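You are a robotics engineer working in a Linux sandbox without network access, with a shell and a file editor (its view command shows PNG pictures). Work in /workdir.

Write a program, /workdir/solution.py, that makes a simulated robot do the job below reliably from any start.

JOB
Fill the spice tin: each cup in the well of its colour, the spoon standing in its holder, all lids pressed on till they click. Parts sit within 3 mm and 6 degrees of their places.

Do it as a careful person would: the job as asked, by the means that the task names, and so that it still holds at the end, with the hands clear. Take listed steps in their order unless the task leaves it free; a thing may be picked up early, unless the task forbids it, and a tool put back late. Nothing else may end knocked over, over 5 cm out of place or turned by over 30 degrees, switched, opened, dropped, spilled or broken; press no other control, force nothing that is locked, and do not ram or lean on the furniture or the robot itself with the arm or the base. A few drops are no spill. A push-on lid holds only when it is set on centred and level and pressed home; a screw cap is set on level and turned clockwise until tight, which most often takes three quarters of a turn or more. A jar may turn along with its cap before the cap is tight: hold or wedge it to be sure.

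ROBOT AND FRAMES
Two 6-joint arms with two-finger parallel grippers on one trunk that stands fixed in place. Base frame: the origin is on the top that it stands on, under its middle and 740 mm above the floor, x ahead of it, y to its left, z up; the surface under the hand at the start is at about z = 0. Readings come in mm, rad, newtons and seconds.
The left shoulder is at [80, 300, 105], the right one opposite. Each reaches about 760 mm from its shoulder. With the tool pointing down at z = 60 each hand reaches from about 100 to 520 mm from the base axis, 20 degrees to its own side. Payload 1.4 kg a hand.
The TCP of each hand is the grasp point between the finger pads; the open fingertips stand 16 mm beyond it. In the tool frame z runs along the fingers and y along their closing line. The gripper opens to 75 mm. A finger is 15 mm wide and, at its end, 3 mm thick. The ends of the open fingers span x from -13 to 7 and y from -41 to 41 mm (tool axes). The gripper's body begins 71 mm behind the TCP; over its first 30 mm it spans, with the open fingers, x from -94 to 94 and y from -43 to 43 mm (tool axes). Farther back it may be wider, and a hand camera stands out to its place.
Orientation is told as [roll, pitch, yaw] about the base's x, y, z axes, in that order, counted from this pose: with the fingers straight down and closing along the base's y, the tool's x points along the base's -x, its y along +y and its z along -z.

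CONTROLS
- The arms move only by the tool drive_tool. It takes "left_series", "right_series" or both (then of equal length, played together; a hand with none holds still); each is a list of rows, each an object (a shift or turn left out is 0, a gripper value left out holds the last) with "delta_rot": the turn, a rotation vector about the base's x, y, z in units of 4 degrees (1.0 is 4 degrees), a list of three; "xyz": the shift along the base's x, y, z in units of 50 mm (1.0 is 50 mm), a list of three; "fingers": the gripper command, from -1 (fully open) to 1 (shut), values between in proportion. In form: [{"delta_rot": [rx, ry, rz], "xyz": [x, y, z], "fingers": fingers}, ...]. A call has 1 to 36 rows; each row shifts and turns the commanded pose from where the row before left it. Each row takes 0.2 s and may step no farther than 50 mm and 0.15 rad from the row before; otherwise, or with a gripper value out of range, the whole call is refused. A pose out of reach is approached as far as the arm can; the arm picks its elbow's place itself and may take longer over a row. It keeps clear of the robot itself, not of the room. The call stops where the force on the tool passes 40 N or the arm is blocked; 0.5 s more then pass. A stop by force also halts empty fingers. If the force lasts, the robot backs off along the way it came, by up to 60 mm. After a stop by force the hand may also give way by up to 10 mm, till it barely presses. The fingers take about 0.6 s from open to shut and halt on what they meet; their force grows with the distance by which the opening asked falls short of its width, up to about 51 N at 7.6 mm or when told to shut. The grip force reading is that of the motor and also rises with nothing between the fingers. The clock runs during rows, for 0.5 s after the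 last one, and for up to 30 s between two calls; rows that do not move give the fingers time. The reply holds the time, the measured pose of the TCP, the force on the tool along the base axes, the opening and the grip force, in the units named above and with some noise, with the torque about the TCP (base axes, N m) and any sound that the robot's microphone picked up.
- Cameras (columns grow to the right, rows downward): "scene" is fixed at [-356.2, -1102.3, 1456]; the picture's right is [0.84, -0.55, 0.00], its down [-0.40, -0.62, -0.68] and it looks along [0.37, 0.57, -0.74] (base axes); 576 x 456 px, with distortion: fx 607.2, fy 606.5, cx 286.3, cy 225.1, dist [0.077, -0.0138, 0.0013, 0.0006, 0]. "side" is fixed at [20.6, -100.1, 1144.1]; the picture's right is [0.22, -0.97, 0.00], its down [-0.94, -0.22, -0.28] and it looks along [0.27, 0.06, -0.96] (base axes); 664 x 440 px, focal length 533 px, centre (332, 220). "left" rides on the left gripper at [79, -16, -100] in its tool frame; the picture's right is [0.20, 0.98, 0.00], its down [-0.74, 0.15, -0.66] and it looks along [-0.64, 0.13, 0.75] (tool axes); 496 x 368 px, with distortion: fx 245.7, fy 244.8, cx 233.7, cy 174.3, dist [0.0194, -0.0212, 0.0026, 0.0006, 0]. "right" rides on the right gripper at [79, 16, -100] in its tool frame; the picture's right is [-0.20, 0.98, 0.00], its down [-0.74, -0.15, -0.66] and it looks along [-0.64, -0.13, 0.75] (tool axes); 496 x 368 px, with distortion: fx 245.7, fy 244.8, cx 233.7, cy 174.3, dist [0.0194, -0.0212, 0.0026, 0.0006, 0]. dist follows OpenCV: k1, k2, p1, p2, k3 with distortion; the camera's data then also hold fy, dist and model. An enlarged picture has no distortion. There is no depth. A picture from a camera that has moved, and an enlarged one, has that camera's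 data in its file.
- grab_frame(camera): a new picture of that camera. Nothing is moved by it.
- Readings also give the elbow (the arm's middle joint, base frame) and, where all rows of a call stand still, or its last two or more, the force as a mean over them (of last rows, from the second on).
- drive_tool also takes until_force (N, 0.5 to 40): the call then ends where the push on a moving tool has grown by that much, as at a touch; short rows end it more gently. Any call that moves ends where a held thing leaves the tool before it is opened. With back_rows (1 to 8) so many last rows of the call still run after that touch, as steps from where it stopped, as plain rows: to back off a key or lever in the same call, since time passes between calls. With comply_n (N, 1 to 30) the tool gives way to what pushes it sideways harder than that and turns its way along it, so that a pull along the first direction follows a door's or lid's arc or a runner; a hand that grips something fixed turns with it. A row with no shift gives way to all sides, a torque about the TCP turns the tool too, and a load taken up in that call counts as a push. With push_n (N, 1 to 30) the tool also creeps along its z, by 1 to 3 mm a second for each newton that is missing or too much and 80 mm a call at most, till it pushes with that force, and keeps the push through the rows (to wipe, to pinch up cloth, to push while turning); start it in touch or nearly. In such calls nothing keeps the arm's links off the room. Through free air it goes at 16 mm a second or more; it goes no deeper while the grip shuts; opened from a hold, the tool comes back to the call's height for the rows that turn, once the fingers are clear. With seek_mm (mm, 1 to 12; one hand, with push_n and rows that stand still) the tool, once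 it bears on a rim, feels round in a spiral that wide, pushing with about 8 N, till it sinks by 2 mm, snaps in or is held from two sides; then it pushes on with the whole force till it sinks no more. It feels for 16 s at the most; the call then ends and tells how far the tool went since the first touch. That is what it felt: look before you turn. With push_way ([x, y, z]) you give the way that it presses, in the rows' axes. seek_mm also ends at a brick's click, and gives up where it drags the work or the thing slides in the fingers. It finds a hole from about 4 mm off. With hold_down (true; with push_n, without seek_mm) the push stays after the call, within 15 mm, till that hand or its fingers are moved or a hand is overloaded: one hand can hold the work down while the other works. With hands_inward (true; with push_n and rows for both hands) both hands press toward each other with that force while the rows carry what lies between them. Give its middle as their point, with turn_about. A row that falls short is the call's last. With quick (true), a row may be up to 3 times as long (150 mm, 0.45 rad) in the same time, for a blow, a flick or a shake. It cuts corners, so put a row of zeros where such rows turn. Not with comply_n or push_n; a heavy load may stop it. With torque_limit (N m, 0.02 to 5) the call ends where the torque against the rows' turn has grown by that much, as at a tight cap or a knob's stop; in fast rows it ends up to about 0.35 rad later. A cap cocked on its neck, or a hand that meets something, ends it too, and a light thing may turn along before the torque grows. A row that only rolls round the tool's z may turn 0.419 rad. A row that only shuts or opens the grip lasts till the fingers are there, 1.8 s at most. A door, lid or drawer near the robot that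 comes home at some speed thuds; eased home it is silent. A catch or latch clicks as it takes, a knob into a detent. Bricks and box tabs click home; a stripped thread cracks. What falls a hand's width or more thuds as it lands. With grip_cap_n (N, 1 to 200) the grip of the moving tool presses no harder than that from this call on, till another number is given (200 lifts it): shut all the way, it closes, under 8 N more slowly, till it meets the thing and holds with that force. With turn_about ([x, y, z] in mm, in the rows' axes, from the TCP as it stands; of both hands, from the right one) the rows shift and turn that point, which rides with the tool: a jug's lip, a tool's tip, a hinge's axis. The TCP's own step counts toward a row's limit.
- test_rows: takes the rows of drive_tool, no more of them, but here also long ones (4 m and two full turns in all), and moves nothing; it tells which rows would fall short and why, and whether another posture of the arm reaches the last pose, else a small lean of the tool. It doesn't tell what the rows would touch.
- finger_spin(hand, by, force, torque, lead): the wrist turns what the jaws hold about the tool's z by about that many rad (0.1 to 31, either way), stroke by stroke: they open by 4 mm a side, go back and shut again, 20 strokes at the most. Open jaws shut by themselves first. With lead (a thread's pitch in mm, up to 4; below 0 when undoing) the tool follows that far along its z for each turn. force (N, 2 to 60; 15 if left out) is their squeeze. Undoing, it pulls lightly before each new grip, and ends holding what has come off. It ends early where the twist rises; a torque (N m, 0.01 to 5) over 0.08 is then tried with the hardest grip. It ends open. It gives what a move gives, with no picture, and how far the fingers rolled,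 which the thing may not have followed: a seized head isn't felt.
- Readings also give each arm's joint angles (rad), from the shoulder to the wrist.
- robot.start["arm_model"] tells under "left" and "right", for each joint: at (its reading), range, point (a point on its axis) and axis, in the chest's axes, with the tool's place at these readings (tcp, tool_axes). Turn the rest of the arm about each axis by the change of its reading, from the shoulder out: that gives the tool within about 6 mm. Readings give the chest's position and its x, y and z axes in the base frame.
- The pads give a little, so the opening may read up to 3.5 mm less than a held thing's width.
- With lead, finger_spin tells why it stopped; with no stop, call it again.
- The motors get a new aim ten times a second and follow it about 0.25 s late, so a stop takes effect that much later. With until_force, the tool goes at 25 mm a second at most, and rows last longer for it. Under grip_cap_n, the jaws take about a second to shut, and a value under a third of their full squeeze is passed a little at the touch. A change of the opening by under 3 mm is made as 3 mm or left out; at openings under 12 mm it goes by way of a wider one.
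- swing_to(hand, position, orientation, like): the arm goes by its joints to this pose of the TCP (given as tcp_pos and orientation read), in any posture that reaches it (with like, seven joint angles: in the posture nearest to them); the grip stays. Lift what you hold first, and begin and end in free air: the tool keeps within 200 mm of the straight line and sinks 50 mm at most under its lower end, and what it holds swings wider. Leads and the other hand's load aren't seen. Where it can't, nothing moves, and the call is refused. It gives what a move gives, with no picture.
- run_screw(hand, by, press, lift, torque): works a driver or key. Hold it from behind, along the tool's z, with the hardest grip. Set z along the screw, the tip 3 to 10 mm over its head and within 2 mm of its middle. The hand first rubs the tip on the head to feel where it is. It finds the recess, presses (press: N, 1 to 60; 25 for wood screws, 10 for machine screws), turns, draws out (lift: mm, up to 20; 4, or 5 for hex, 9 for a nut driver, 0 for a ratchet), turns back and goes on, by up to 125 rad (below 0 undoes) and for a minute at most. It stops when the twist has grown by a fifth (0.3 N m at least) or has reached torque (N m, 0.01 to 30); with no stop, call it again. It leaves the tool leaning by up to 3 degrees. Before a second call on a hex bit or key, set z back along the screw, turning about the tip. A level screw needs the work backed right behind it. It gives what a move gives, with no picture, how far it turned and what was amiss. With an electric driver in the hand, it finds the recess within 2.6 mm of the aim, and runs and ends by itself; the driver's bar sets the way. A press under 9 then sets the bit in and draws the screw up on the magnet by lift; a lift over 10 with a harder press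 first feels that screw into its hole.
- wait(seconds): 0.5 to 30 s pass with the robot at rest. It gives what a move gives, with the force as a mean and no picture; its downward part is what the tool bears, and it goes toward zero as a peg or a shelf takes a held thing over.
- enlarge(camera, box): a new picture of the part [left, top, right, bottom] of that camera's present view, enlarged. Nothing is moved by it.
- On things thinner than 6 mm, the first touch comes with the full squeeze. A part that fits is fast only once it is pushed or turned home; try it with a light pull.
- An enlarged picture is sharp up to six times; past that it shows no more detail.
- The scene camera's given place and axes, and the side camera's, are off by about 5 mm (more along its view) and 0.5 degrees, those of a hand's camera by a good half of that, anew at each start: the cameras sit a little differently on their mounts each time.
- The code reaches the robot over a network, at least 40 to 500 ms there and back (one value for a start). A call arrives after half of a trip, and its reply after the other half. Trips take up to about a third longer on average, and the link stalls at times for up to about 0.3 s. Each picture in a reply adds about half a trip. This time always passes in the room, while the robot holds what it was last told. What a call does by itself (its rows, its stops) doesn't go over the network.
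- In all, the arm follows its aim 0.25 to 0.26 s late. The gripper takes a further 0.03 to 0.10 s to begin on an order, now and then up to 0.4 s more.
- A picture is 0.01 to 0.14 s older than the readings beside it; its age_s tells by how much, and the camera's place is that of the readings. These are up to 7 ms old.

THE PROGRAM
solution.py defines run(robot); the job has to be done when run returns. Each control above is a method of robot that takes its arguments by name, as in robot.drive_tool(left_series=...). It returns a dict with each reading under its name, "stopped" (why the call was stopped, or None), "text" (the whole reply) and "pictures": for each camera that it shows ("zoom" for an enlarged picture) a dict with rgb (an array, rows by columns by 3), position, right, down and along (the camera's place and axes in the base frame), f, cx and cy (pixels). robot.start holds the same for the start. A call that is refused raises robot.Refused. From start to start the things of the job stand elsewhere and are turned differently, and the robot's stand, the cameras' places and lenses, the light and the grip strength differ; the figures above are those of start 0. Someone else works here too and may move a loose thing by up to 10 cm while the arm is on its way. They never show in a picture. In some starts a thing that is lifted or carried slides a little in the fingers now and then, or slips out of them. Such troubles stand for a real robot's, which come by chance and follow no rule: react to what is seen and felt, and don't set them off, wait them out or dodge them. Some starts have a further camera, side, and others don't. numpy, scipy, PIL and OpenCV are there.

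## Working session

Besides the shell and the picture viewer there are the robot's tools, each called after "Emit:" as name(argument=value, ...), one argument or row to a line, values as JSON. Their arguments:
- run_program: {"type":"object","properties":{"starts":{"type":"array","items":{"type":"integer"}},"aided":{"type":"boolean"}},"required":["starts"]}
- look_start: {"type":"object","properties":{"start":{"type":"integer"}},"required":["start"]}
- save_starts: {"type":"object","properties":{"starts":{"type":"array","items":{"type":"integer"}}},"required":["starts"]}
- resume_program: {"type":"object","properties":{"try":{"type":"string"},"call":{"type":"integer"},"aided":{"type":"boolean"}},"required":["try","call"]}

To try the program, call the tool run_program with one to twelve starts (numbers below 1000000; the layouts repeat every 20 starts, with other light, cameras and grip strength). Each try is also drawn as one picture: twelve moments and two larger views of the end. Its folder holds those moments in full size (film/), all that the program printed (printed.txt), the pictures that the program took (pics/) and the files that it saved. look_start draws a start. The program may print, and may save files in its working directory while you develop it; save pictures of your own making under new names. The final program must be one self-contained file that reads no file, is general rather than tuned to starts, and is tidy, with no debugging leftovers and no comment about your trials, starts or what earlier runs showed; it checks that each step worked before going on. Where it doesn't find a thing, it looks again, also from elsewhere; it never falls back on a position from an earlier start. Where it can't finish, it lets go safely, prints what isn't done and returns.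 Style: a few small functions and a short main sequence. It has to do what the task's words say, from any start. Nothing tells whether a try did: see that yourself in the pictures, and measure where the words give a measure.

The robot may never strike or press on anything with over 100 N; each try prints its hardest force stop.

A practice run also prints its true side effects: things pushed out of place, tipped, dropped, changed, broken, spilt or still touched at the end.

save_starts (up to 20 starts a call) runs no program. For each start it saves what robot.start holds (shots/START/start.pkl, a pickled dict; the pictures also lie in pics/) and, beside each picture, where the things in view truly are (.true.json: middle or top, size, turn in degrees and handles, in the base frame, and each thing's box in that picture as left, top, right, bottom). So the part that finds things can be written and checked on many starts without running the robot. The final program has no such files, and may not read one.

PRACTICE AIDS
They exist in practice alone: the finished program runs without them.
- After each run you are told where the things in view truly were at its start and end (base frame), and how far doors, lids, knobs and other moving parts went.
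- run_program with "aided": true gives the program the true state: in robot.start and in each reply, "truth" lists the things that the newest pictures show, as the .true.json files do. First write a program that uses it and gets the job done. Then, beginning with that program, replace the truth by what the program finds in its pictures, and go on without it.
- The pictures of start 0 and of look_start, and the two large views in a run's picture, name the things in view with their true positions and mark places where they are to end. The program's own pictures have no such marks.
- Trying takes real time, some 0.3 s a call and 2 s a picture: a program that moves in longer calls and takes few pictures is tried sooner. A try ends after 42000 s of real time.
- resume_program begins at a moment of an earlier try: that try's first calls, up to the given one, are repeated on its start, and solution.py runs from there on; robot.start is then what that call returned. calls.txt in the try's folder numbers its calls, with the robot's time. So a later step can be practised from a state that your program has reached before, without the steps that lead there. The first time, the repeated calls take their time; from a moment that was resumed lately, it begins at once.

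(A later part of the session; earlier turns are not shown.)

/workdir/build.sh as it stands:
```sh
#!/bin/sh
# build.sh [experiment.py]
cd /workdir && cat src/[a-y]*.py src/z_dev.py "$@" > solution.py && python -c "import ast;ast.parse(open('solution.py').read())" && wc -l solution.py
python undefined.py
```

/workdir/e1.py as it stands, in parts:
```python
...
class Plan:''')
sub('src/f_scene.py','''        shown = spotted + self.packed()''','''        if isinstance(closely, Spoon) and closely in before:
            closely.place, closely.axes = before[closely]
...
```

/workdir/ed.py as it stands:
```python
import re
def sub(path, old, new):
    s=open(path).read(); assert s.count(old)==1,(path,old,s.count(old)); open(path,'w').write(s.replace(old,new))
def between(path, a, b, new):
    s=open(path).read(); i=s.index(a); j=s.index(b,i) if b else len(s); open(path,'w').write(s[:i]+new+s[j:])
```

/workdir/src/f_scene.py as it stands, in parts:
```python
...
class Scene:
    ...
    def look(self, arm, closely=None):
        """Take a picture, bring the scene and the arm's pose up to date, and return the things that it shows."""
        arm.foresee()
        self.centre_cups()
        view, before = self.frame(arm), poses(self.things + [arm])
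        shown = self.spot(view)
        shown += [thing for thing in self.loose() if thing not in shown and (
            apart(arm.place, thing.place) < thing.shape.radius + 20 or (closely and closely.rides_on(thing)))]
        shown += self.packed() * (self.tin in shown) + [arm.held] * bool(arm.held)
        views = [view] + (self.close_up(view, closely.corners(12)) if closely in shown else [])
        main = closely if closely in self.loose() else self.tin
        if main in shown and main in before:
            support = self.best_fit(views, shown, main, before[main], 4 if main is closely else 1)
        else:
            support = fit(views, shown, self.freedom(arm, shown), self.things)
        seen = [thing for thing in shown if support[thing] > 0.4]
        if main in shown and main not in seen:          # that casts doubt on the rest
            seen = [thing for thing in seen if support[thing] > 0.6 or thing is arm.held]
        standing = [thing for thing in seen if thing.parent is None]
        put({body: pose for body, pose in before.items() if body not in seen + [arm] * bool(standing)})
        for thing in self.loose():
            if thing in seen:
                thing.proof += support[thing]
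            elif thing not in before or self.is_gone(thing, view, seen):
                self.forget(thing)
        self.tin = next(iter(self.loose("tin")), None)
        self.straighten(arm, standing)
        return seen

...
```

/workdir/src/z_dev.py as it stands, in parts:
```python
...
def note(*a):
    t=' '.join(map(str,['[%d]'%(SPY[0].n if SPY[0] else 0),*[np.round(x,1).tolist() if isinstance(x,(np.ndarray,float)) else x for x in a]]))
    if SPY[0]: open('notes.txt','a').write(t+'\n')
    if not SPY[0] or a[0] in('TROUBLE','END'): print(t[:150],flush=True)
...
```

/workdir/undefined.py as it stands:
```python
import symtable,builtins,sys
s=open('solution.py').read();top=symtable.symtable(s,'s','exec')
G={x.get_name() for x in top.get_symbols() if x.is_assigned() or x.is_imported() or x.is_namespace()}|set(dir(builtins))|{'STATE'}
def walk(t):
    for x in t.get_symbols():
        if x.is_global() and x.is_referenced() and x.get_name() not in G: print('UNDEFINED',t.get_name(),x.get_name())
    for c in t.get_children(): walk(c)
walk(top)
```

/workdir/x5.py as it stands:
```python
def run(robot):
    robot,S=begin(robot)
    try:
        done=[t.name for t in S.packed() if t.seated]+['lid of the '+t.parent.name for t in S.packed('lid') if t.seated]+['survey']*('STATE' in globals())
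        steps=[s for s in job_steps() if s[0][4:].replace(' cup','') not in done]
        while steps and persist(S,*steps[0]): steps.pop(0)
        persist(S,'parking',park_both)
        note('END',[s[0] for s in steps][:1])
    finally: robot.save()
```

View /workdir/pics/m.jpg

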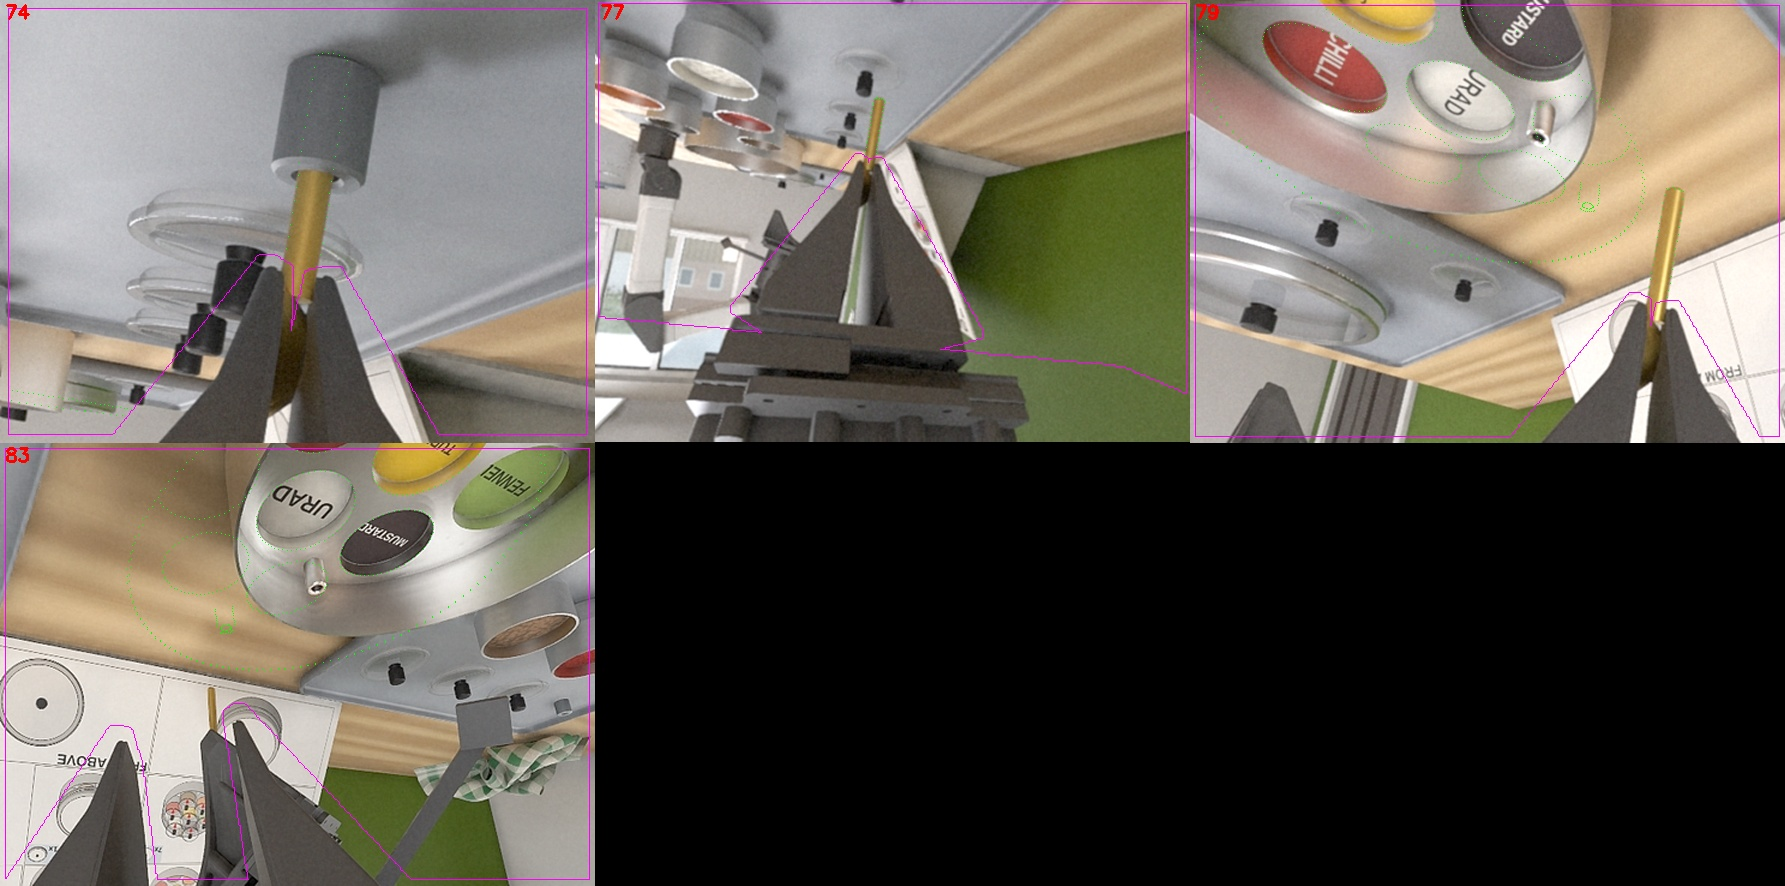

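```bash
cd /workdir && python - <<'E'
from ed import *
sub('src/f_scene.py','''        if main in shown and main not in seen:''','''        note("support", closely and closely.name, support.get(closely, -1) * 100, "|", support.get(self.tin, -1) * 100, arm.held and arm.held.name)
        if main in shown and main not in seen:''')
E
sed -i "s/if 'settled'/if 'support' in l: continue\n    if 'settled'/" ns.py; cat ns.py; ./build.sh x5.py
```

```text
import sys,re,glob
run=glob.glob('runs/'+sys.argv[1].replace('s','_start'))[0];lo,hi=int(sys.argv[2]),int(sys.argv[3]);skip=sys.argv[4].split(',') if len(sys.argv)>4 else ['settled','REPLY']
for l in open(run+'/notes.txt'):
    m=re.match(r'\[(\d+)\] (\S+)',l)
    if m and lo<=int(m[1])<=hi and m[2] not in skip: print(l.rstrip()[:130].replace(', ',','))
1570 solution.py
```

```bash
cd /workdir && sed -i "s/\['settled','REPLY'\]/['settled','REPLY','support']/" ns.py; rm -rf runs/02[0-8]_*/log* runs/01*/log* ; df -h /workdir | tail -1
```

```text
/dev/vda        252G   13G   69G  16% /
```

Emit:
run_program(
  starts=[131,132,133,134,135,136,137,138,139,145],
  aided=true,
)

```text
start 131: the program ran to its end; ended at 1534 s after 931 calls; force stops 0; side effects: none; picture: runs/041_start131/film.png
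truly, at the start (base frame, mm): round spice tin middle [400.0, -115.0, 25.0], turned -98.0 degrees; mustard cup middle [252.0, 89.0, 25.0], turned -88.0 degrees; masoor cup middle [249.0, 181.0, 25.0], turned -88.0 degrees; turmeric cup middle [246.0, 273.0, 25.0], turned -88.0 degrees; fennel cup middle [243.0, 365.0, 25.0], turned -88.0 degrees; cumin cup middle [355.0, 92.0, 25.0], turned -88.0 degrees; chilli cup middle [353.0, 184.0, 25.0], turned -88.0 degrees; urad cup middle [350.0, 276.0, 25.0], turned -88.0 degrees; clear cup lid middle [347.0, 368.0, 16.0], turned -88.0 degrees; clear cup lid middle [459.0, 95.0, 16.0], turned -88.0 degrees; clear cup lid middle [457.0, 187.0, 16.0], turned -88.0 degrees; clear cup lid middle [454.0, 279.0, 16.0], turned -88.0 degrees; clear cup lid middle [239.0, -297.0, 16.0], turned -90.0 degrees; clear cup lid middle [343.0, -297.0, 16.0], turned -90.0 degrees; clear cup lid middle [447.0, -297.0, 16.0], turned -90.0 degrees; big window lid middle [341.0, -472.0, 30.0], turned -90.0 degrees
truly, at the end (base frame, mm): round spice tin middle [400.0, -115.0, 25.0], turned -99.0 degrees; little brass spoon middle [480.0, -127.0, 38.0], turned -39.0 degrees; mustard cup middle [456.0, -93.0, 25.0], turned -109.0 degrees; masoor cup middle [354.0, -76.0, 25.0], turned 126.0 degrees; turmeric cup middle [401.0, -115.0, 25.0], turned 166.0 degrees; fennel cup middle [411.0, -55.0, 25.0], turned -151.0 degrees; cumin cup middle [343.0, -137.0, 25.0], turned -136.0 degrees; chilli cup middle [391.0, -176.0, 25.0], turned -141.0 degrees; urad cup middle [448.0, -153.0, 25.0], turned 55.0 degrees; clear cup lid middle [354.0, -76.0, 53.0], turned 157.0 degrees; clear cup lid middle [391.0, -176.0, 53.0], turned -177.0 degrees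; clear cup lid middle [343.0, -137.0, 53.0], turned 180.0 degrees; clear cup lid middle [411.0, -55.0, 53.0], turned 171.0 degrees; clear cup lid middle [401.0, -115.0, 53.0], turned -49.0 degrees; clear cup lid middle [448.0, -153.0, 53.0], turned -68.0 degrees; clear cup lid middle [456.0, -93.0, 53.0], turned -62.0 degrees
[189] TROUBLE the urad cup: stopped in row 10 (right hand): the held thing left the tool; the commanded pose is now the measured one
[931] END []

start 132: the program ran to its end; ended at 1491 s after 852 calls; force stops 0; side effects: none; picture: runs/041_start132/film.png
truly, at the start (base frame, mm): round spice tin middle [375.0, -151.0, 25.0], turned -96.0 degrees; little brass spoon middle [455.0, 309.0, 30.0], turned -95.0 degrees; mustard cup middle [225.0, 51.0, 25.0], turned -95.0 degrees; masoor cup middle [233.0, 142.0, 25.0], turned -95.0 degrees; turmeric cup middle [240.0, 234.0, 25.0], turned -95.0 degrees; fennel cup middle [247.0, 326.0, 25.0], turned -95.0 degrees; cumin cup middle [329.0, 42.0, 25.0], turned -95.0 degrees; chilli cup middle [336.0, 134.0, 25.0], turned -95.0 degrees; urad cup middle [344.0, 226.0, 25.0], turned -95.0 degrees; clear cup lid middle [351.0, 318.0, 16.0], turned -95.0 degrees; clear cup lid middle [433.0, 34.0, 16.0], turned -95.0 degrees; clear cup lid middle [440.0, 126.0, 16.0], turned -95.0 degrees; clear cup lid middle [447.0, 218.0, 16.0], turned -95.0 degrees; clear cup lid middle [249.0, -339.0, 16.0], turned -90.0 degrees; clear cup lid middle [353.0, -338.0, 16.0], turned -90.0 degrees; clear cup lid middle [457.0, -337.0, 16.0], turned -90.0 degrees
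truly, at the end (base frame, mm): round spice tin middle [377.0, -151.0, 25.0], turned -97.0 degrees; little brass spoon middle [459.0, -160.0, 38.0], turned -49.0 degrees; mustard cup middle [433.0, -127.0, 25.0], turned -118.0 degrees; masoor cup middle [327.0, -116.0, 25.0], turned 158.0 degrees; turmeric cup middle [377.0, -151.0, 25.0], turned 172.0 degrees; fennel cup middle [385.0, -91.0, 25.0], turned -145.0 degrees; cumin cup middle [320.0, -176.0, 25.0], turned -139.0 degrees; chilli cup middle [370.0, -212.0, 25.0], turned -138.0 degrees; urad cup middle [426.0, -189.0, 25.0], turned 90.0 degrees; clear cup lid middle [385.0, -91.0, 53.0], turned 155.0 degrees; clear cup lid middle [433.0, -127.0, 53.0], turned -111.0 degrees; clear cup lid middle [370.0, -212.0, 53.0], turned 170.0 degrees; clear cup lid middle [320.0, -176.0, 53.0], turned 165.0 degrees; clear cup lid middle [327.0, -116.0, 53.0], turned -33.0 degrees; clear cup lid middle [377.0, -151.0, 53.0], turned -56.0 degrees; clear cup lid middle [426.0, -189.0, 53.0], turned -65.0 degrees
[852] END []

start 133: the program ran to its end; ended at 1283 s after 813 calls; force stops 0; side effects: none; picture: runs/041_start133/film.png
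truly, at the start (base frame, mm): round spice tin middle [359.0, -201.0, 25.0], turned -79.0 degrees; little brass spoon middle [456.0, 272.0, 30.0], turned -90.0 degrees; mustard cup middle [245.0, -3.0, 25.0], turned -90.0 degrees; masoor cup middle [246.0, 89.0, 25.0], turned -90.0 degrees; turmeric cup middle [247.0, 181.0, 25.0], turned -90.0 degrees; fennel cup middle [248.0, 273.0, 25.0], turned -90.0 degrees; cumin cup middle [349.0, -4.0, 25.0], turned -90.0 degrees; chilli cup middle [350.0, 88.0, 25.0], turned -90.0 degrees; urad cup middle [351.0, 180.0, 25.0], turned -90.0 degrees; clear cup lid middle [352.0, 272.0, 16.0], turned -90.0 degrees; clear cup lid middle [453.0, -4.0, 16.0], turned -90.0 degrees; clear cup lid middle [454.0, 88.0, 16.0], turned -90.0 degrees; clear cup lid middle [455.0, 180.0, 16.0], turned -90.0 degrees; clear cup lid middle [241.0, -400.0, 16.0], turned -87.0 degrees; clear cup lid middle [345.0, -395.0, 16.0], turned -87.0 degrees; clear cup lid middle [449.0, -389.0, 16.0], turned -87.0 degrees
truly, at the end (base frame, mm): round spice tin middle [361.0, -201.0, 25.0], turned -80.0 degrees; little brass spoon middle [443.0, -188.0, 38.0], turned -28.0 degrees; mustard cup middle [409.0, -161.0, 25.0], turned -92.0 degrees; masoor cup middle [303.0, -181.0, 25.0], turned -176.0 degrees; turmeric cup middle [362.0, -201.0, 25.0], turned -85.0 degrees; fennel cup middle [351.0, -140.0, 25.0], turned -87.0 degrees; cumin cup middle [314.0, -242.0, 25.0], turned -118.0 degrees; chilli cup middle [372.0, -261.0, 25.0], turned -55.0 degrees; urad cup middle [417.0, -222.0, 25.0], turned -110.0 degrees; clear cup lid middle [351.0, -140.0, 53.0], turned -172.0 degrees; clear cup lid middle [409.0, -161.0, 53.0], turned -108.0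 degrees; clear cup lid middle [372.0, -261.0, 53.0], turned -173.0 degrees; clear cup lid middle [314.0, -242.0, 53.0], turned 177.0 degrees; clear cup lid middle [303.0, -181.0, 53.0], turned -28.0 degrees; clear cup lid middle [362.0, -201.0, 53.0], turned -51.0 degrees; clear cup lid middle [417.0, -222.0, 53.0], turned -63.0 degrees
[336] TROUBLE the fennel cup: the fennel is not to be seen
[813] END []

start 134: the program ran to its end; ended at 1543 s after 916 calls; force stops 0; side effects: none; picture: runs/041_start134/film.png
truly, at the start (base frame, mm): round spice tin middle [385.0, -101.0, 25.0], turned -89.0 degrees; little brass spoon middle [456.0, 367.0, 30.0], turned -92.0 degrees; mustard cup middle [240.0, 97.0, 25.0], turned -92.0 degrees; masoor cup middle [242.0, 189.0, 25.0], turned -92.0 degrees; turmeric cup middle [245.0, 281.0, 25.0], turned -92.0 degrees; fennel cup middle [248.0, 373.0, 25.0], turned -92.0 degrees; cumin cup middle [344.0, 94.0, 25.0], turned -92.0 degrees; chilli cup middle [346.0, 186.0, 25.0], turned -92.0 degrees; urad cup middle [349.0, 278.0, 25.0], turned -92.0 degrees; clear cup lid middle [352.0, 370.0, 16.0], turned -92.0 degrees; clear cup lid middle [448.0, 91.0, 16.0], turned -92.0 degrees; clear cup lid middle [450.0, 183.0, 16.0], turned -92.0 degrees; clear cup lid middle [453.0, 275.0, 16.0], turned -92.0 degrees; clear cup lid middle [246.0, -290.0, 16.0], turned -88.0 degrees; clear cup lid middle [350.0, -285.0, 16.0], turned -88.0 degrees; clear cup lid middle [454.0, -281.0, 16.0], turned -88.0 degrees
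truly, at the end (base frame, mm): round spice tin middle [386.0, -101.0, 25.0], turned -89.0 degrees; little brass spoon middle [468.0, -99.0, 38.0], turned -21.0 degrees; mustard cup middle [439.0, -70.0, 25.0], turned -108.0 degrees; masoor cup middle [333.0, -72.0, 25.0], turned 134.0 degrees; turmeric cup middle [386.0, -102.0, 25.0], turned 165.0 degrees; fennel cup middle [386.0, -41.0, 25.0], turned -134.0 degrees; cumin cup middle [333.0, -132.0, 25.0], turned -126.0 degrees; chilli cup middle [387.0, -163.0, 25.0], turned -137.0 degrees; urad cup middle [439.0, -131.0, 25.0], turned 138.0 degrees; clear cup lid middle [333.0, -132.0, 53.0], turned 151.0 degrees; clear cup lid middle [439.0, -131.0, 53.0], turned -177.0 degrees; clear cup lid middle [439.0, -70.0, 53.0], turned 176.0 degrees; clear cup lid middle [387.0, -163.0, 53.0], turned 158.0 degrees; clear cup lid middle [333.0, -72.0, 53.0], turned -41.0 degrees; clear cup lid middle [386.0, -41.0, 53.0], turned -50.0 degrees; clear cup lid middle [386.0, -102.0, 53.0], turned -61.0 degrees
[916] END []

start 135: the program ran to its end; ended at 1372 s after 873 calls; force stops 0; side effects: none; picture: runs/041_start135/film.png
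truly, at the start (base frame, mm): round spice tin middle [383.0, -100.0, 25.0], turned -87.0 degrees; little brass spoon middle [442.0, 367.0, 30.0], turned -86.0 degrees; mustard cup middle [253.0, 77.0, 25.0], turned -86.0 degrees; masoor cup middle [247.0, 169.0, 25.0], turned -86.0 degrees; turmeric cup middle [240.0, 260.0, 25.0], turned -86.0 degrees; fennel cup middle [234.0, 352.0, 25.0], turned -86.0 degrees; cumin cup middle [357.0, 84.0, 25.0], turned -86.0 degrees; chilli cup middle [350.0, 176.0, 25.0], turned -86.0 degrees; urad cup middle [344.0, 268.0, 25.0], turned -86.0 degrees; clear cup lid middle [338.0, 359.0, 16.0], turned -86.0 degrees; clear cup lid middle [460.0, 91.0, 16.0], turned -86.0 degrees; clear cup lid middle [454.0, 183.0, 16.0], turned -86.0 degrees; clear cup lid middle [448.0, 275.0, 16.0], turned -86.0 degrees; clear cup lid middle [254.0, -275.0, 16.0], turned -91.0 degrees; clear cup lid middle [358.0, -276.0, 16.0], turned -91.0 degrees; clear cup lid middle [462.0, -278.0, 16.0], turned -91.0 degrees
truly, at the end (base frame, mm): round spice tin middle [384.0, -100.0, 25.0], turned -88.0 degrees; little brass spoon middle [465.0, -96.0, 38.0], turned -29.0 degrees; mustard cup middle [437.0, -67.0, 25.0], turned -94.0 degrees; masoor cup middle [330.0, -71.0, 25.0], turned 163.0 degrees; turmeric cup middle [385.0, -100.0, 25.0], turned 176.0 degrees; fennel cup middle [381.0, -39.0, 25.0], turned -152.0 degrees; cumin cup middle [332.0, -132.0, 25.0], turned -112.0 degrees; chilli cup middle [386.0, -161.0, 25.0], turned -117.0 degrees; urad cup middle [438.0, -129.0, 25.0], turned 146.0 degrees; clear cup lid middle [330.0, -71.0, 53.0], turned 168.0 degrees; clear cup lid middle [386.0, -161.0, 53.0], turned -171.0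 degrees; clear cup lid middle [332.0, -132.0, 53.0], turned -171.0 degrees; clear cup lid middle [381.0, -39.0, 53.0], turned 177.0 degrees; clear cup lid middle [385.0, -100.0, 53.0], turned -61.0 degrees; clear cup lid middle [438.0, -129.0, 53.0], turned -72.0 degrees; clear cup lid middle [437.0, -67.0, 53.0], turned -67.0 degrees
[439] TROUBLE the masoor cup: stopped in row 5 (left hand): the held thing left the tool; the commanded pose is now the measured one
[873] END []

start 136: the program ran to its end; ended at 1606 s after 930 calls; force stops 0; side effects: none; picture: runs/041_start136/film.png
truly, at the start (base frame, mm): round spice tin middle [402.0, -98.0, 25.0], turned -90.0 degrees; little brass spoon middle [442.0, 372.0, 30.0], turned -88.0 degrees; mustard cup middle [245.0, 88.0, 25.0], turned -88.0 degrees; masoor cup middle [242.0, 180.0, 25.0], turned -88.0 degrees; turmeric cup middle [238.0, 272.0, 25.0], turned -88.0 degrees; fennel cup middle [234.0, 364.0, 25.0], turned -88.0 degrees; cumin cup middle [349.0, 92.0, 25.0], turned -88.0 degrees; chilli cup middle [346.0, 184.0, 25.0], turned -88.0 degrees; urad cup middle [342.0, 276.0, 25.0], turned -88.0 degrees; clear cup lid middle [338.0, 368.0, 16.0], turned -88.0 degrees; clear cup lid middle [453.0, 96.0, 16.0], turned -88.0 degrees; clear cup lid middle [449.0, 188.0, 16.0], turned -88.0 degrees; clear cup lid middle [446.0, 280.0, 16.0], turned -88.0 degrees; clear cup lid middle [239.0, -269.0, 16.0], turned -91.0 degrees; clear cup lid middle [343.0, -271.0, 16.0], turned -91.0 degrees; clear cup lid middle [447.0, -273.0, 16.0], turned -91.0 degrees
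truly, at the end (base frame, mm): round spice tin middle [404.0, -98.0, 25.0], turned -91.0 degrees; little brass spoon middle [487.0, -99.0, 38.0], turned -37.0 degrees; mustard cup middle [457.0, -68.0, 25.0], turned -103.0 degrees; masoor cup middle [351.0, -67.0, 25.0], turned 135.0 degrees; turmeric cup middle [404.0, -99.0, 25.0], turned 166.0 degrees; fennel cup middle [405.0, -38.0, 25.0], turned -153.0 degrees; cumin cup middle [350.0, -128.0, 25.0], turned -129.0 degrees; chilli cup middle [404.0, -160.0, 25.0], turned -133.0 degrees; urad cup middle [456.0, -130.0, 25.0], turned 132.0 degrees; clear cup lid middle [405.0, -38.0, 53.0], turned 155.0 degrees; clear cup lid middle [457.0, -68.0, 53.0], turned -168.0 degrees; clear cup lid middle [404.0, -160.0, 53.0], turned 172.0 degrees; clear cup lid middle [350.0, -128.0, 53.0], turned 168.0 degrees; clear cup lid middle [351.0, -67.0, 53.0], turned -51.0 degrees; clear cup lid middle [404.0, -99.0, 53.0], turned -68.0 degrees; clear cup lid middle [456.0, -130.0, 53.0], turned -73.0 degrees
[930] END []

start 137: the program ran to its end; ended at 1366 s after 758 calls; force stops 0; side effects: none; picture: runs/041_start137/film.png
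truly, at the start (base frame, mm): round spice tin middle [407.0, -197.0, 25.0], turned -90.0 degrees; little brass spoon middle [468.0, 253.0, 30.0], turned -90.0 degrees; mustard cup middle [260.0, -23.0, 25.0], turned -90.0 degrees; masoor cup middle [260.0, 69.0, 25.0], turned -90.0 degrees; turmeric cup middle [260.0, 161.0, 25.0], turned -90.0 degrees; fennel cup middle [260.0, 253.0, 25.0], turned -90.0 degrees; cumin cup middle [364.0, -23.0, 25.0], turned -90.0 degrees; chilli cup middle [364.0, 69.0, 25.0], turned -90.0 degrees; urad cup middle [364.0, 161.0, 25.0], turned -90.0 degrees; clear cup lid middle [364.0, 253.0, 16.0], turned -90.0 degrees; clear cup lid middle [468.0, -23.0, 16.0], turned -90.0 degrees; clear cup lid middle [468.0, 69.0, 16.0], turned -90.0 degrees; clear cup lid middle [468.0, 161.0, 16.0], turned -90.0 degrees; clear cup lid middle [239.0, -387.0, 16.0], turned -87.0 degrees; clear cup lid middle [343.0, -383.0, 16.0], turned -87.0 degrees; clear cup lid middle [447.0, -378.0, 16.0], turned -87.0 degrees
truly, at the end (base frame, mm): round spice tin middle [409.0, -198.0, 25.0], turned -90.0 degrees; little brass spoon middle [492.0, -197.0, 38.0], turned -36.0 degrees; mustard cup middle [462.0, -166.0, 25.0], turned -97.0 degrees; masoor cup middle [356.0, -167.0, 25.0], turned 179.0 degrees; turmeric cup middle [408.0, -198.0, 25.0], turned -146.0 degrees; fennel cup middle [410.0, -136.0, 25.0], turned -87.0 degrees; cumin cup middle [355.0, -228.0, 25.0], turned -121.0 degrees; chilli cup middle [408.0, -258.0, 25.0], turned -69.0 degrees; urad cup middle [461.0, -229.0, 25.0], turned -168.0 degrees; clear cup lid middle [410.0, -136.0, 53.0], turned -167.0 degrees; clear cup lid middle [462.0, -166.0, 53.0], turned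 -107.0 degrees; clear cup lid middle [408.0, -258.0, 53.0], turned -161.0 degrees; clear cup lid middle [355.0, -228.0, 53.0], turned -167.0 degrees; clear cup lid middle [356.0, -167.0, 53.0], turned -35.0 degrees; clear cup lid middle [408.0, -198.0, 53.0], turned -55.0 degrees; clear cup lid middle [461.0, -229.0, 53.0], turned -66.0 degrees
[390] TROUBLE the masoor cup: stopped in row 8 (right hand): the held thing left the tool; the commanded pose is now the measured one
[758] END []

start 138: the program ran to its end; ended at 1652 s after 871 calls; force stops 0; side effects: none; picture: runs/041_start138/film.png
truly, at the start (base frame, mm): round spice tin middle [382.0, -113.0, 25.0], turned -92.0 degrees; little brass spoon middle [443.0, 346.0, 30.0], turned -90.0 degrees; mustard cup middle [236.0, 69.0, 25.0], turned -90.0 degrees; masoor cup middle [235.0, 161.0, 25.0], turned -90.0 degrees; turmeric cup middle [235.0, 253.0, 25.0], turned -90.0 degrees; fennel cup middle [235.0, 345.0, 25.0], turned -90.0 degrees; cumin cup middle [340.0, 70.0, 25.0], turned -90.0 degrees; chilli cup middle [339.0, 162.0, 25.0], turned -90.0 degrees; urad cup middle [339.0, 254.0, 25.0], turned -90.0 degrees; clear cup lid middle [339.0, 346.0, 16.0], turned -90.0 degrees; clear cup lid middle [444.0, 70.0, 16.0], turned -90.0 degrees; clear cup lid middle [443.0, 162.0, 16.0], turned -90.0 degrees; clear cup lid middle [443.0, 254.0, 16.0], turned -90.0 degrees; clear cup lid middle [234.0, -294.0, 16.0], turned -89.0 degrees; clear cup lid middle [338.0, -291.0, 16.0], turned -89.0 degrees; clear cup lid middle [442.0, -289.0, 16.0], turned -89.0 degrees
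truly, at the end (base frame, mm): round spice tin middle [385.0, -114.0, 25.0], turned -93.0 degrees; little brass spoon middle [468.0, -118.0, 38.0], turned -70.0 degrees; mustard cup middle [439.0, -85.0, 25.0], turned -106.0 degrees; masoor cup middle [333.0, -80.0, 25.0], turned 137.0 degrees; turmeric cup middle [385.0, -114.0, 25.0], turned 174.0 degrees; fennel cup middle [387.0, -53.0, 25.0], turned -146.0 degrees; cumin cup middle [330.0, -142.0, 25.0], turned -130.0 degrees; chilli cup middle [382.0, -174.0, 25.0], turned -125.0 degrees; urad cup middle [436.0, -147.0, 25.0], turned 137.0 degrees; clear cup lid middle [387.0, -53.0, 53.0], turned 164.0 degrees; clear cup lid middle [439.0, -85.0, 53.0], turned -165.0 degrees; clear cup lid middle [382.0, -174.0, 53.0], turned 176.0 degrees; clear cup lid middle [330.0, -142.0, 53.0], turned 170.0 degrees; clear cup lid middle [333.0, -80.0, 53.0], turned -40.0 degrees; clear cup lid middle [385.0, -114.0, 53.0], turned -62.0 degrees; clear cup lid middle [436.0, -147.0, 53.0], turned -68.0 degrees
[298] TROUBLE the chilli cup: stopped in row 6 (right hand): the held thing left the tool; the commanded pose is now the measured one
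[393] TROUBLE the fennel cup: stopped in row 5 (right hand): the held thing left the tool; the commanded pose is now the measured one
[871] END []

start 139: the program ran to its end; ended at 1475 s after 899 calls; force stops 0; side effects: none; picture: runs/041_start139/film.png
truly, at the start (base frame, mm): round spice tin middle [310.0, -105.0, 25.0], turned -85.0 degrees; little brass spoon middle [398.0, 365.0, 30.0], turned -91.0 degrees; mustard cup middle [184.0, 94.0, 25.0], turned -91.0 degrees; masoor cup middle [186.0, 186.0, 25.0], turned -91.0 degrees; turmeric cup middle [188.0, 278.0, 25.0], turned -91.0 degrees; fennel cup middle [190.0, 370.0, 25.0], turned -91.0 degrees; cumin cup middle [288.0, 92.0, 25.0], turned -91.0 degrees; chilli cup middle [290.0, 184.0, 25.0], turned -91.0 degrees; urad cup middle [292.0, 275.0, 25.0], turned -91.0 degrees; clear cup lid middle [294.0, 367.0, 16.0], turned -91.0 degrees; clear cup lid middle [392.0, 89.0, 16.0], turned -91.0 degrees; clear cup lid middle [394.0, 181.0, 16.0], turned -91.0 degrees; clear cup lid middle [396.0, 273.0, 16.0], turned -91.0 degrees; clear cup lid middle [198.0, -298.0, 16.0], turned -88.0 degrees; clear cup lid middle [302.0, -294.0, 16.0], turned -88.0 degrees; clear cup lid middle [406.0, -291.0, 16.0], turned -88.0 degrees
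truly, at the end (base frame, mm): round spice tin middle [313.0, -106.0, 25.0], turned -85.0 degrees; little brass spoon middle [394.0, -99.0, 38.0], turned -41.0 degrees; mustard cup middle [363.0, -71.0, 25.0], turned -118.0 degrees; masoor cup middle [258.0, -80.0, 25.0], turned 132.0 degrees; turmeric cup middle [313.0, -107.0, 25.0], turned 148.0 degrees; fennel cup middle [308.0, -46.0, 25.0], turned -172.0 degrees; cumin cup middle [262.0, -142.0, 25.0], turned -137.0 degrees; chilli cup middle [318.0, -167.0, 25.0], turned -133.0 degrees; urad cup middle [368.0, -133.0, 25.0], turned 160.0 degrees; clear cup lid middle [258.0, -80.0, 53.0], turned 166.0 degrees; clear cup lid middle [318.0, -167.0, 53.0], turned -167.0 degrees; clear cup lid middle [262.0, -142.0, 53.0], turned -178.0 degrees; clear cup lid middle [308.0, -46.0, 53.0], turned -179.0 degrees; clear cup lid middle [313.0, -107.0, 53.0], turned -26.0 degrees; clear cup lid middle [368.0, -133.0, 53.0], turned -59.0 degrees; clear cup lid middle [363.0, -71.0, 53.0], turned -53.0 degrees
[899] END []

start 145: the program ran to its end; ended at 1339 s after 846 calls; force stops 0; side effects: none; picture: runs/041_start145/film.png
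truly, at the start (base frame, mm): round spice tin middle [378.0, -204.0, 25.0], turned -92.0 degrees; little brass spoon middle [468.0, 253.0, 30.0], turned -90.0 degrees; mustard cup middle [260.0, -23.0, 25.0], turned -90.0 degrees; masoor cup middle [260.0, 69.0, 25.0], turned -90.0 degrees; turmeric cup middle [260.0, 161.0, 25.0], turned -90.0 degrees; fennel cup middle [260.0, 253.0, 25.0], turned -90.0 degrees; cumin cup middle [364.0, -23.0, 25.0], turned -90.0 degrees; chilli cup middle [364.0, 69.0, 25.0], turned -90.0 degrees; urad cup middle [364.0, 161.0, 25.0], turned -90.0 degrees; clear cup lid middle [364.0, 253.0, 16.0], turned -90.0 degrees; clear cup lid middle [468.0, -23.0, 16.0], turned -90.0 degrees; clear cup lid middle [468.0, 69.0, 16.0], turned -90.0 degrees; clear cup lid middle [468.0, 161.0, 16.0], turned -90.0 degrees; clear cup lid middle [244.0, -387.0, 16.0], turned -87.0 degrees; clear cup lid middle [347.0, -382.0, 16.0], turned -87.0 degrees; clear cup lid middle [451.0, -377.0, 16.0], turned -87.0 degrees
truly, at the end (base frame, mm): round spice tin middle [315.0, -223.0, 25.0], turned -92.0 degrees; little brass spoon middle [396.0, -225.0, 38.0], turned -36.0 degrees; mustard cup middle [369.0, -194.0, 25.0], turned -100.0 degrees; masoor cup middle [263.0, -189.0, 25.0], turned 178.0 degrees; turmeric cup middle [315.0, -223.0, 25.0], turned -47.0 degrees; fennel cup middle [317.0, -161.0, 25.0], turned -84.0 degrees; cumin cup middle [261.0, -251.0, 25.0], turned -118.0 degrees; chilli cup middle [314.0, -283.0, 25.0], turned -64.0 degrees; urad cup middle [368.0, -256.0, 25.0], turned -116.0 degrees; clear cup lid middle [317.0, -161.0, 53.0], turned -165.0 degrees; clear cup lid middle [314.0, -283.0, 53.0], turned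 -158.0 degrees; clear cup lid middle [261.0, -251.0, 53.0], turned -172.0 degrees; clear cup lid middle [263.0, -189.0, 53.0], turned -160.0 degrees; clear cup lid middle [315.0, -223.0, 53.0], turned -49.0 degrees; clear cup lid middle [368.0, -256.0, 53.0], turned -65.0 degrees; clear cup lid middle [369.0, -194.0, 53.0], turned -58.0 degrees
[846] END []
```

```bash
cd /workdir && ls && cat final.sh && ls -d runs/* 2>/dev/null | tail -15; ls | head -80
```

```text
an1.py
an2.py
an3.py
an4.py
base.py
build.sh
dev.py
e1.py
e2.py
e3.py
ed.py
f1.py
f2.py
f3.py
f4.py
fallen.pkl
final.sh
final_v1.py
final_v2.py
fing.pkl
fing2.pkl
fl.py
k1.py
k2.py
k3.py
k4.py
k5.py
k6.py
kin.py
kin2.py
mkstate.py
mont.py
moved.py
ns.py
o.py
ov.py
pics
plot.py
prof.py
pv.py
rec.pkl
runs
shots
show.py
skew.pkl
solution.py
src
start0
state.py
stats.py
t1.py
t10.py
t11.py
t12.py
t13.py
t14.py
t15.py
t16.py
t17.py
t18.py
t19.py
t2.py
t20.py
t21.py
t22.py
t23.py
t24.py
t25.py
t26.py
t27.py
t28.py
t29.py
t3.py
t30.py
t31.py
t32.py
t33.py
t34.py
t4.py
t5.py
t6.py
t7.py
t8.py
t9.py
tint.pkl
tr.py
tt.py
undefined.py
unused.py
vis.py
why.py
whyw.py
whyw2.py
x1.py
x10.py
x2.py
x3.py
x4.py
x5.py
x6.py
x7.py
x8.py
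x9.py
#!/bin/bash
# final build: sources without the dev notes
cd /workdir
cat src/[a-y]*.py | grep -v '^ *note(' | sed 's/ report(/ print(/' | python -c "import sys;print(sys.stdin.read().rstrip())" > ${1:-solution.py}
python -c "import ast;ast.parse(open('${1:-solution.py}').read())" && wc -l ${1:-solution.py}
grep -n -e 'note(' -e 'true(' -e truth ${1:-solution.py}; awk 'length>120{print FNR": "$0}' ${1:-solution.py}
python undefined.py
runs/040_start127
runs/040_start128
runs/040_start129
runs/040_start130
runs/040_start131
runs/041_start131
runs/041_start132
runs/041_start133
runs/041_start134
runs/041_start135
runs/041_start136
runs/041_start137
runs/041_start138
runs/041_start139
runs/041_start145
an1.py
an2.py
an3.py
an4.py
base.py
build.sh
dev.py
e1.py
e2.py
e3.py
ed.py
f1.py
f2.py
f3.py
f4.py
fallen.pkl
final.sh
final_v1.py
final_v2.py
fing.pkl
fing2.pkl
fl.py
k1.py
k2.py
k3.py
k4.py
k5.py
k6.py
kin.py
kin2.py
mkstate.py
mont.py
moved.py
ns.py
o.py
ov.py
pics
plot.py
prof.py
pv.py
rec.pkl
runs
shots
show.py
skew.pkl
solution.py
src
start0
state.py
stats.py
t1.py
t10.py
t11.py
t12.py
t13.py
t14.py
t15.py
t16.py
t17.py
t18.py
t19.py
t2.py
t20.py
t21.py
t22.py
t23.py
t24.py
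t25.py
t26.py
t27.py
t28.py
t29.py
t3.py
t30.py
t31.py
t32.py
t33.py
t34.py
t4.py
```

```bash
cd /workdir; wc -l src/*
```

```text
   98 src/a_base.py
  221 src/b_arm.py
  120 src/c_things.py
  139 src/d_sight.py
  147 src/e_spot.py
  178 src/f_scene.py
  279 src/g_handle.py
  257 src/h_job.py
   61 src/m_main.py
   61 src/z_dev.py
 1561 total
```

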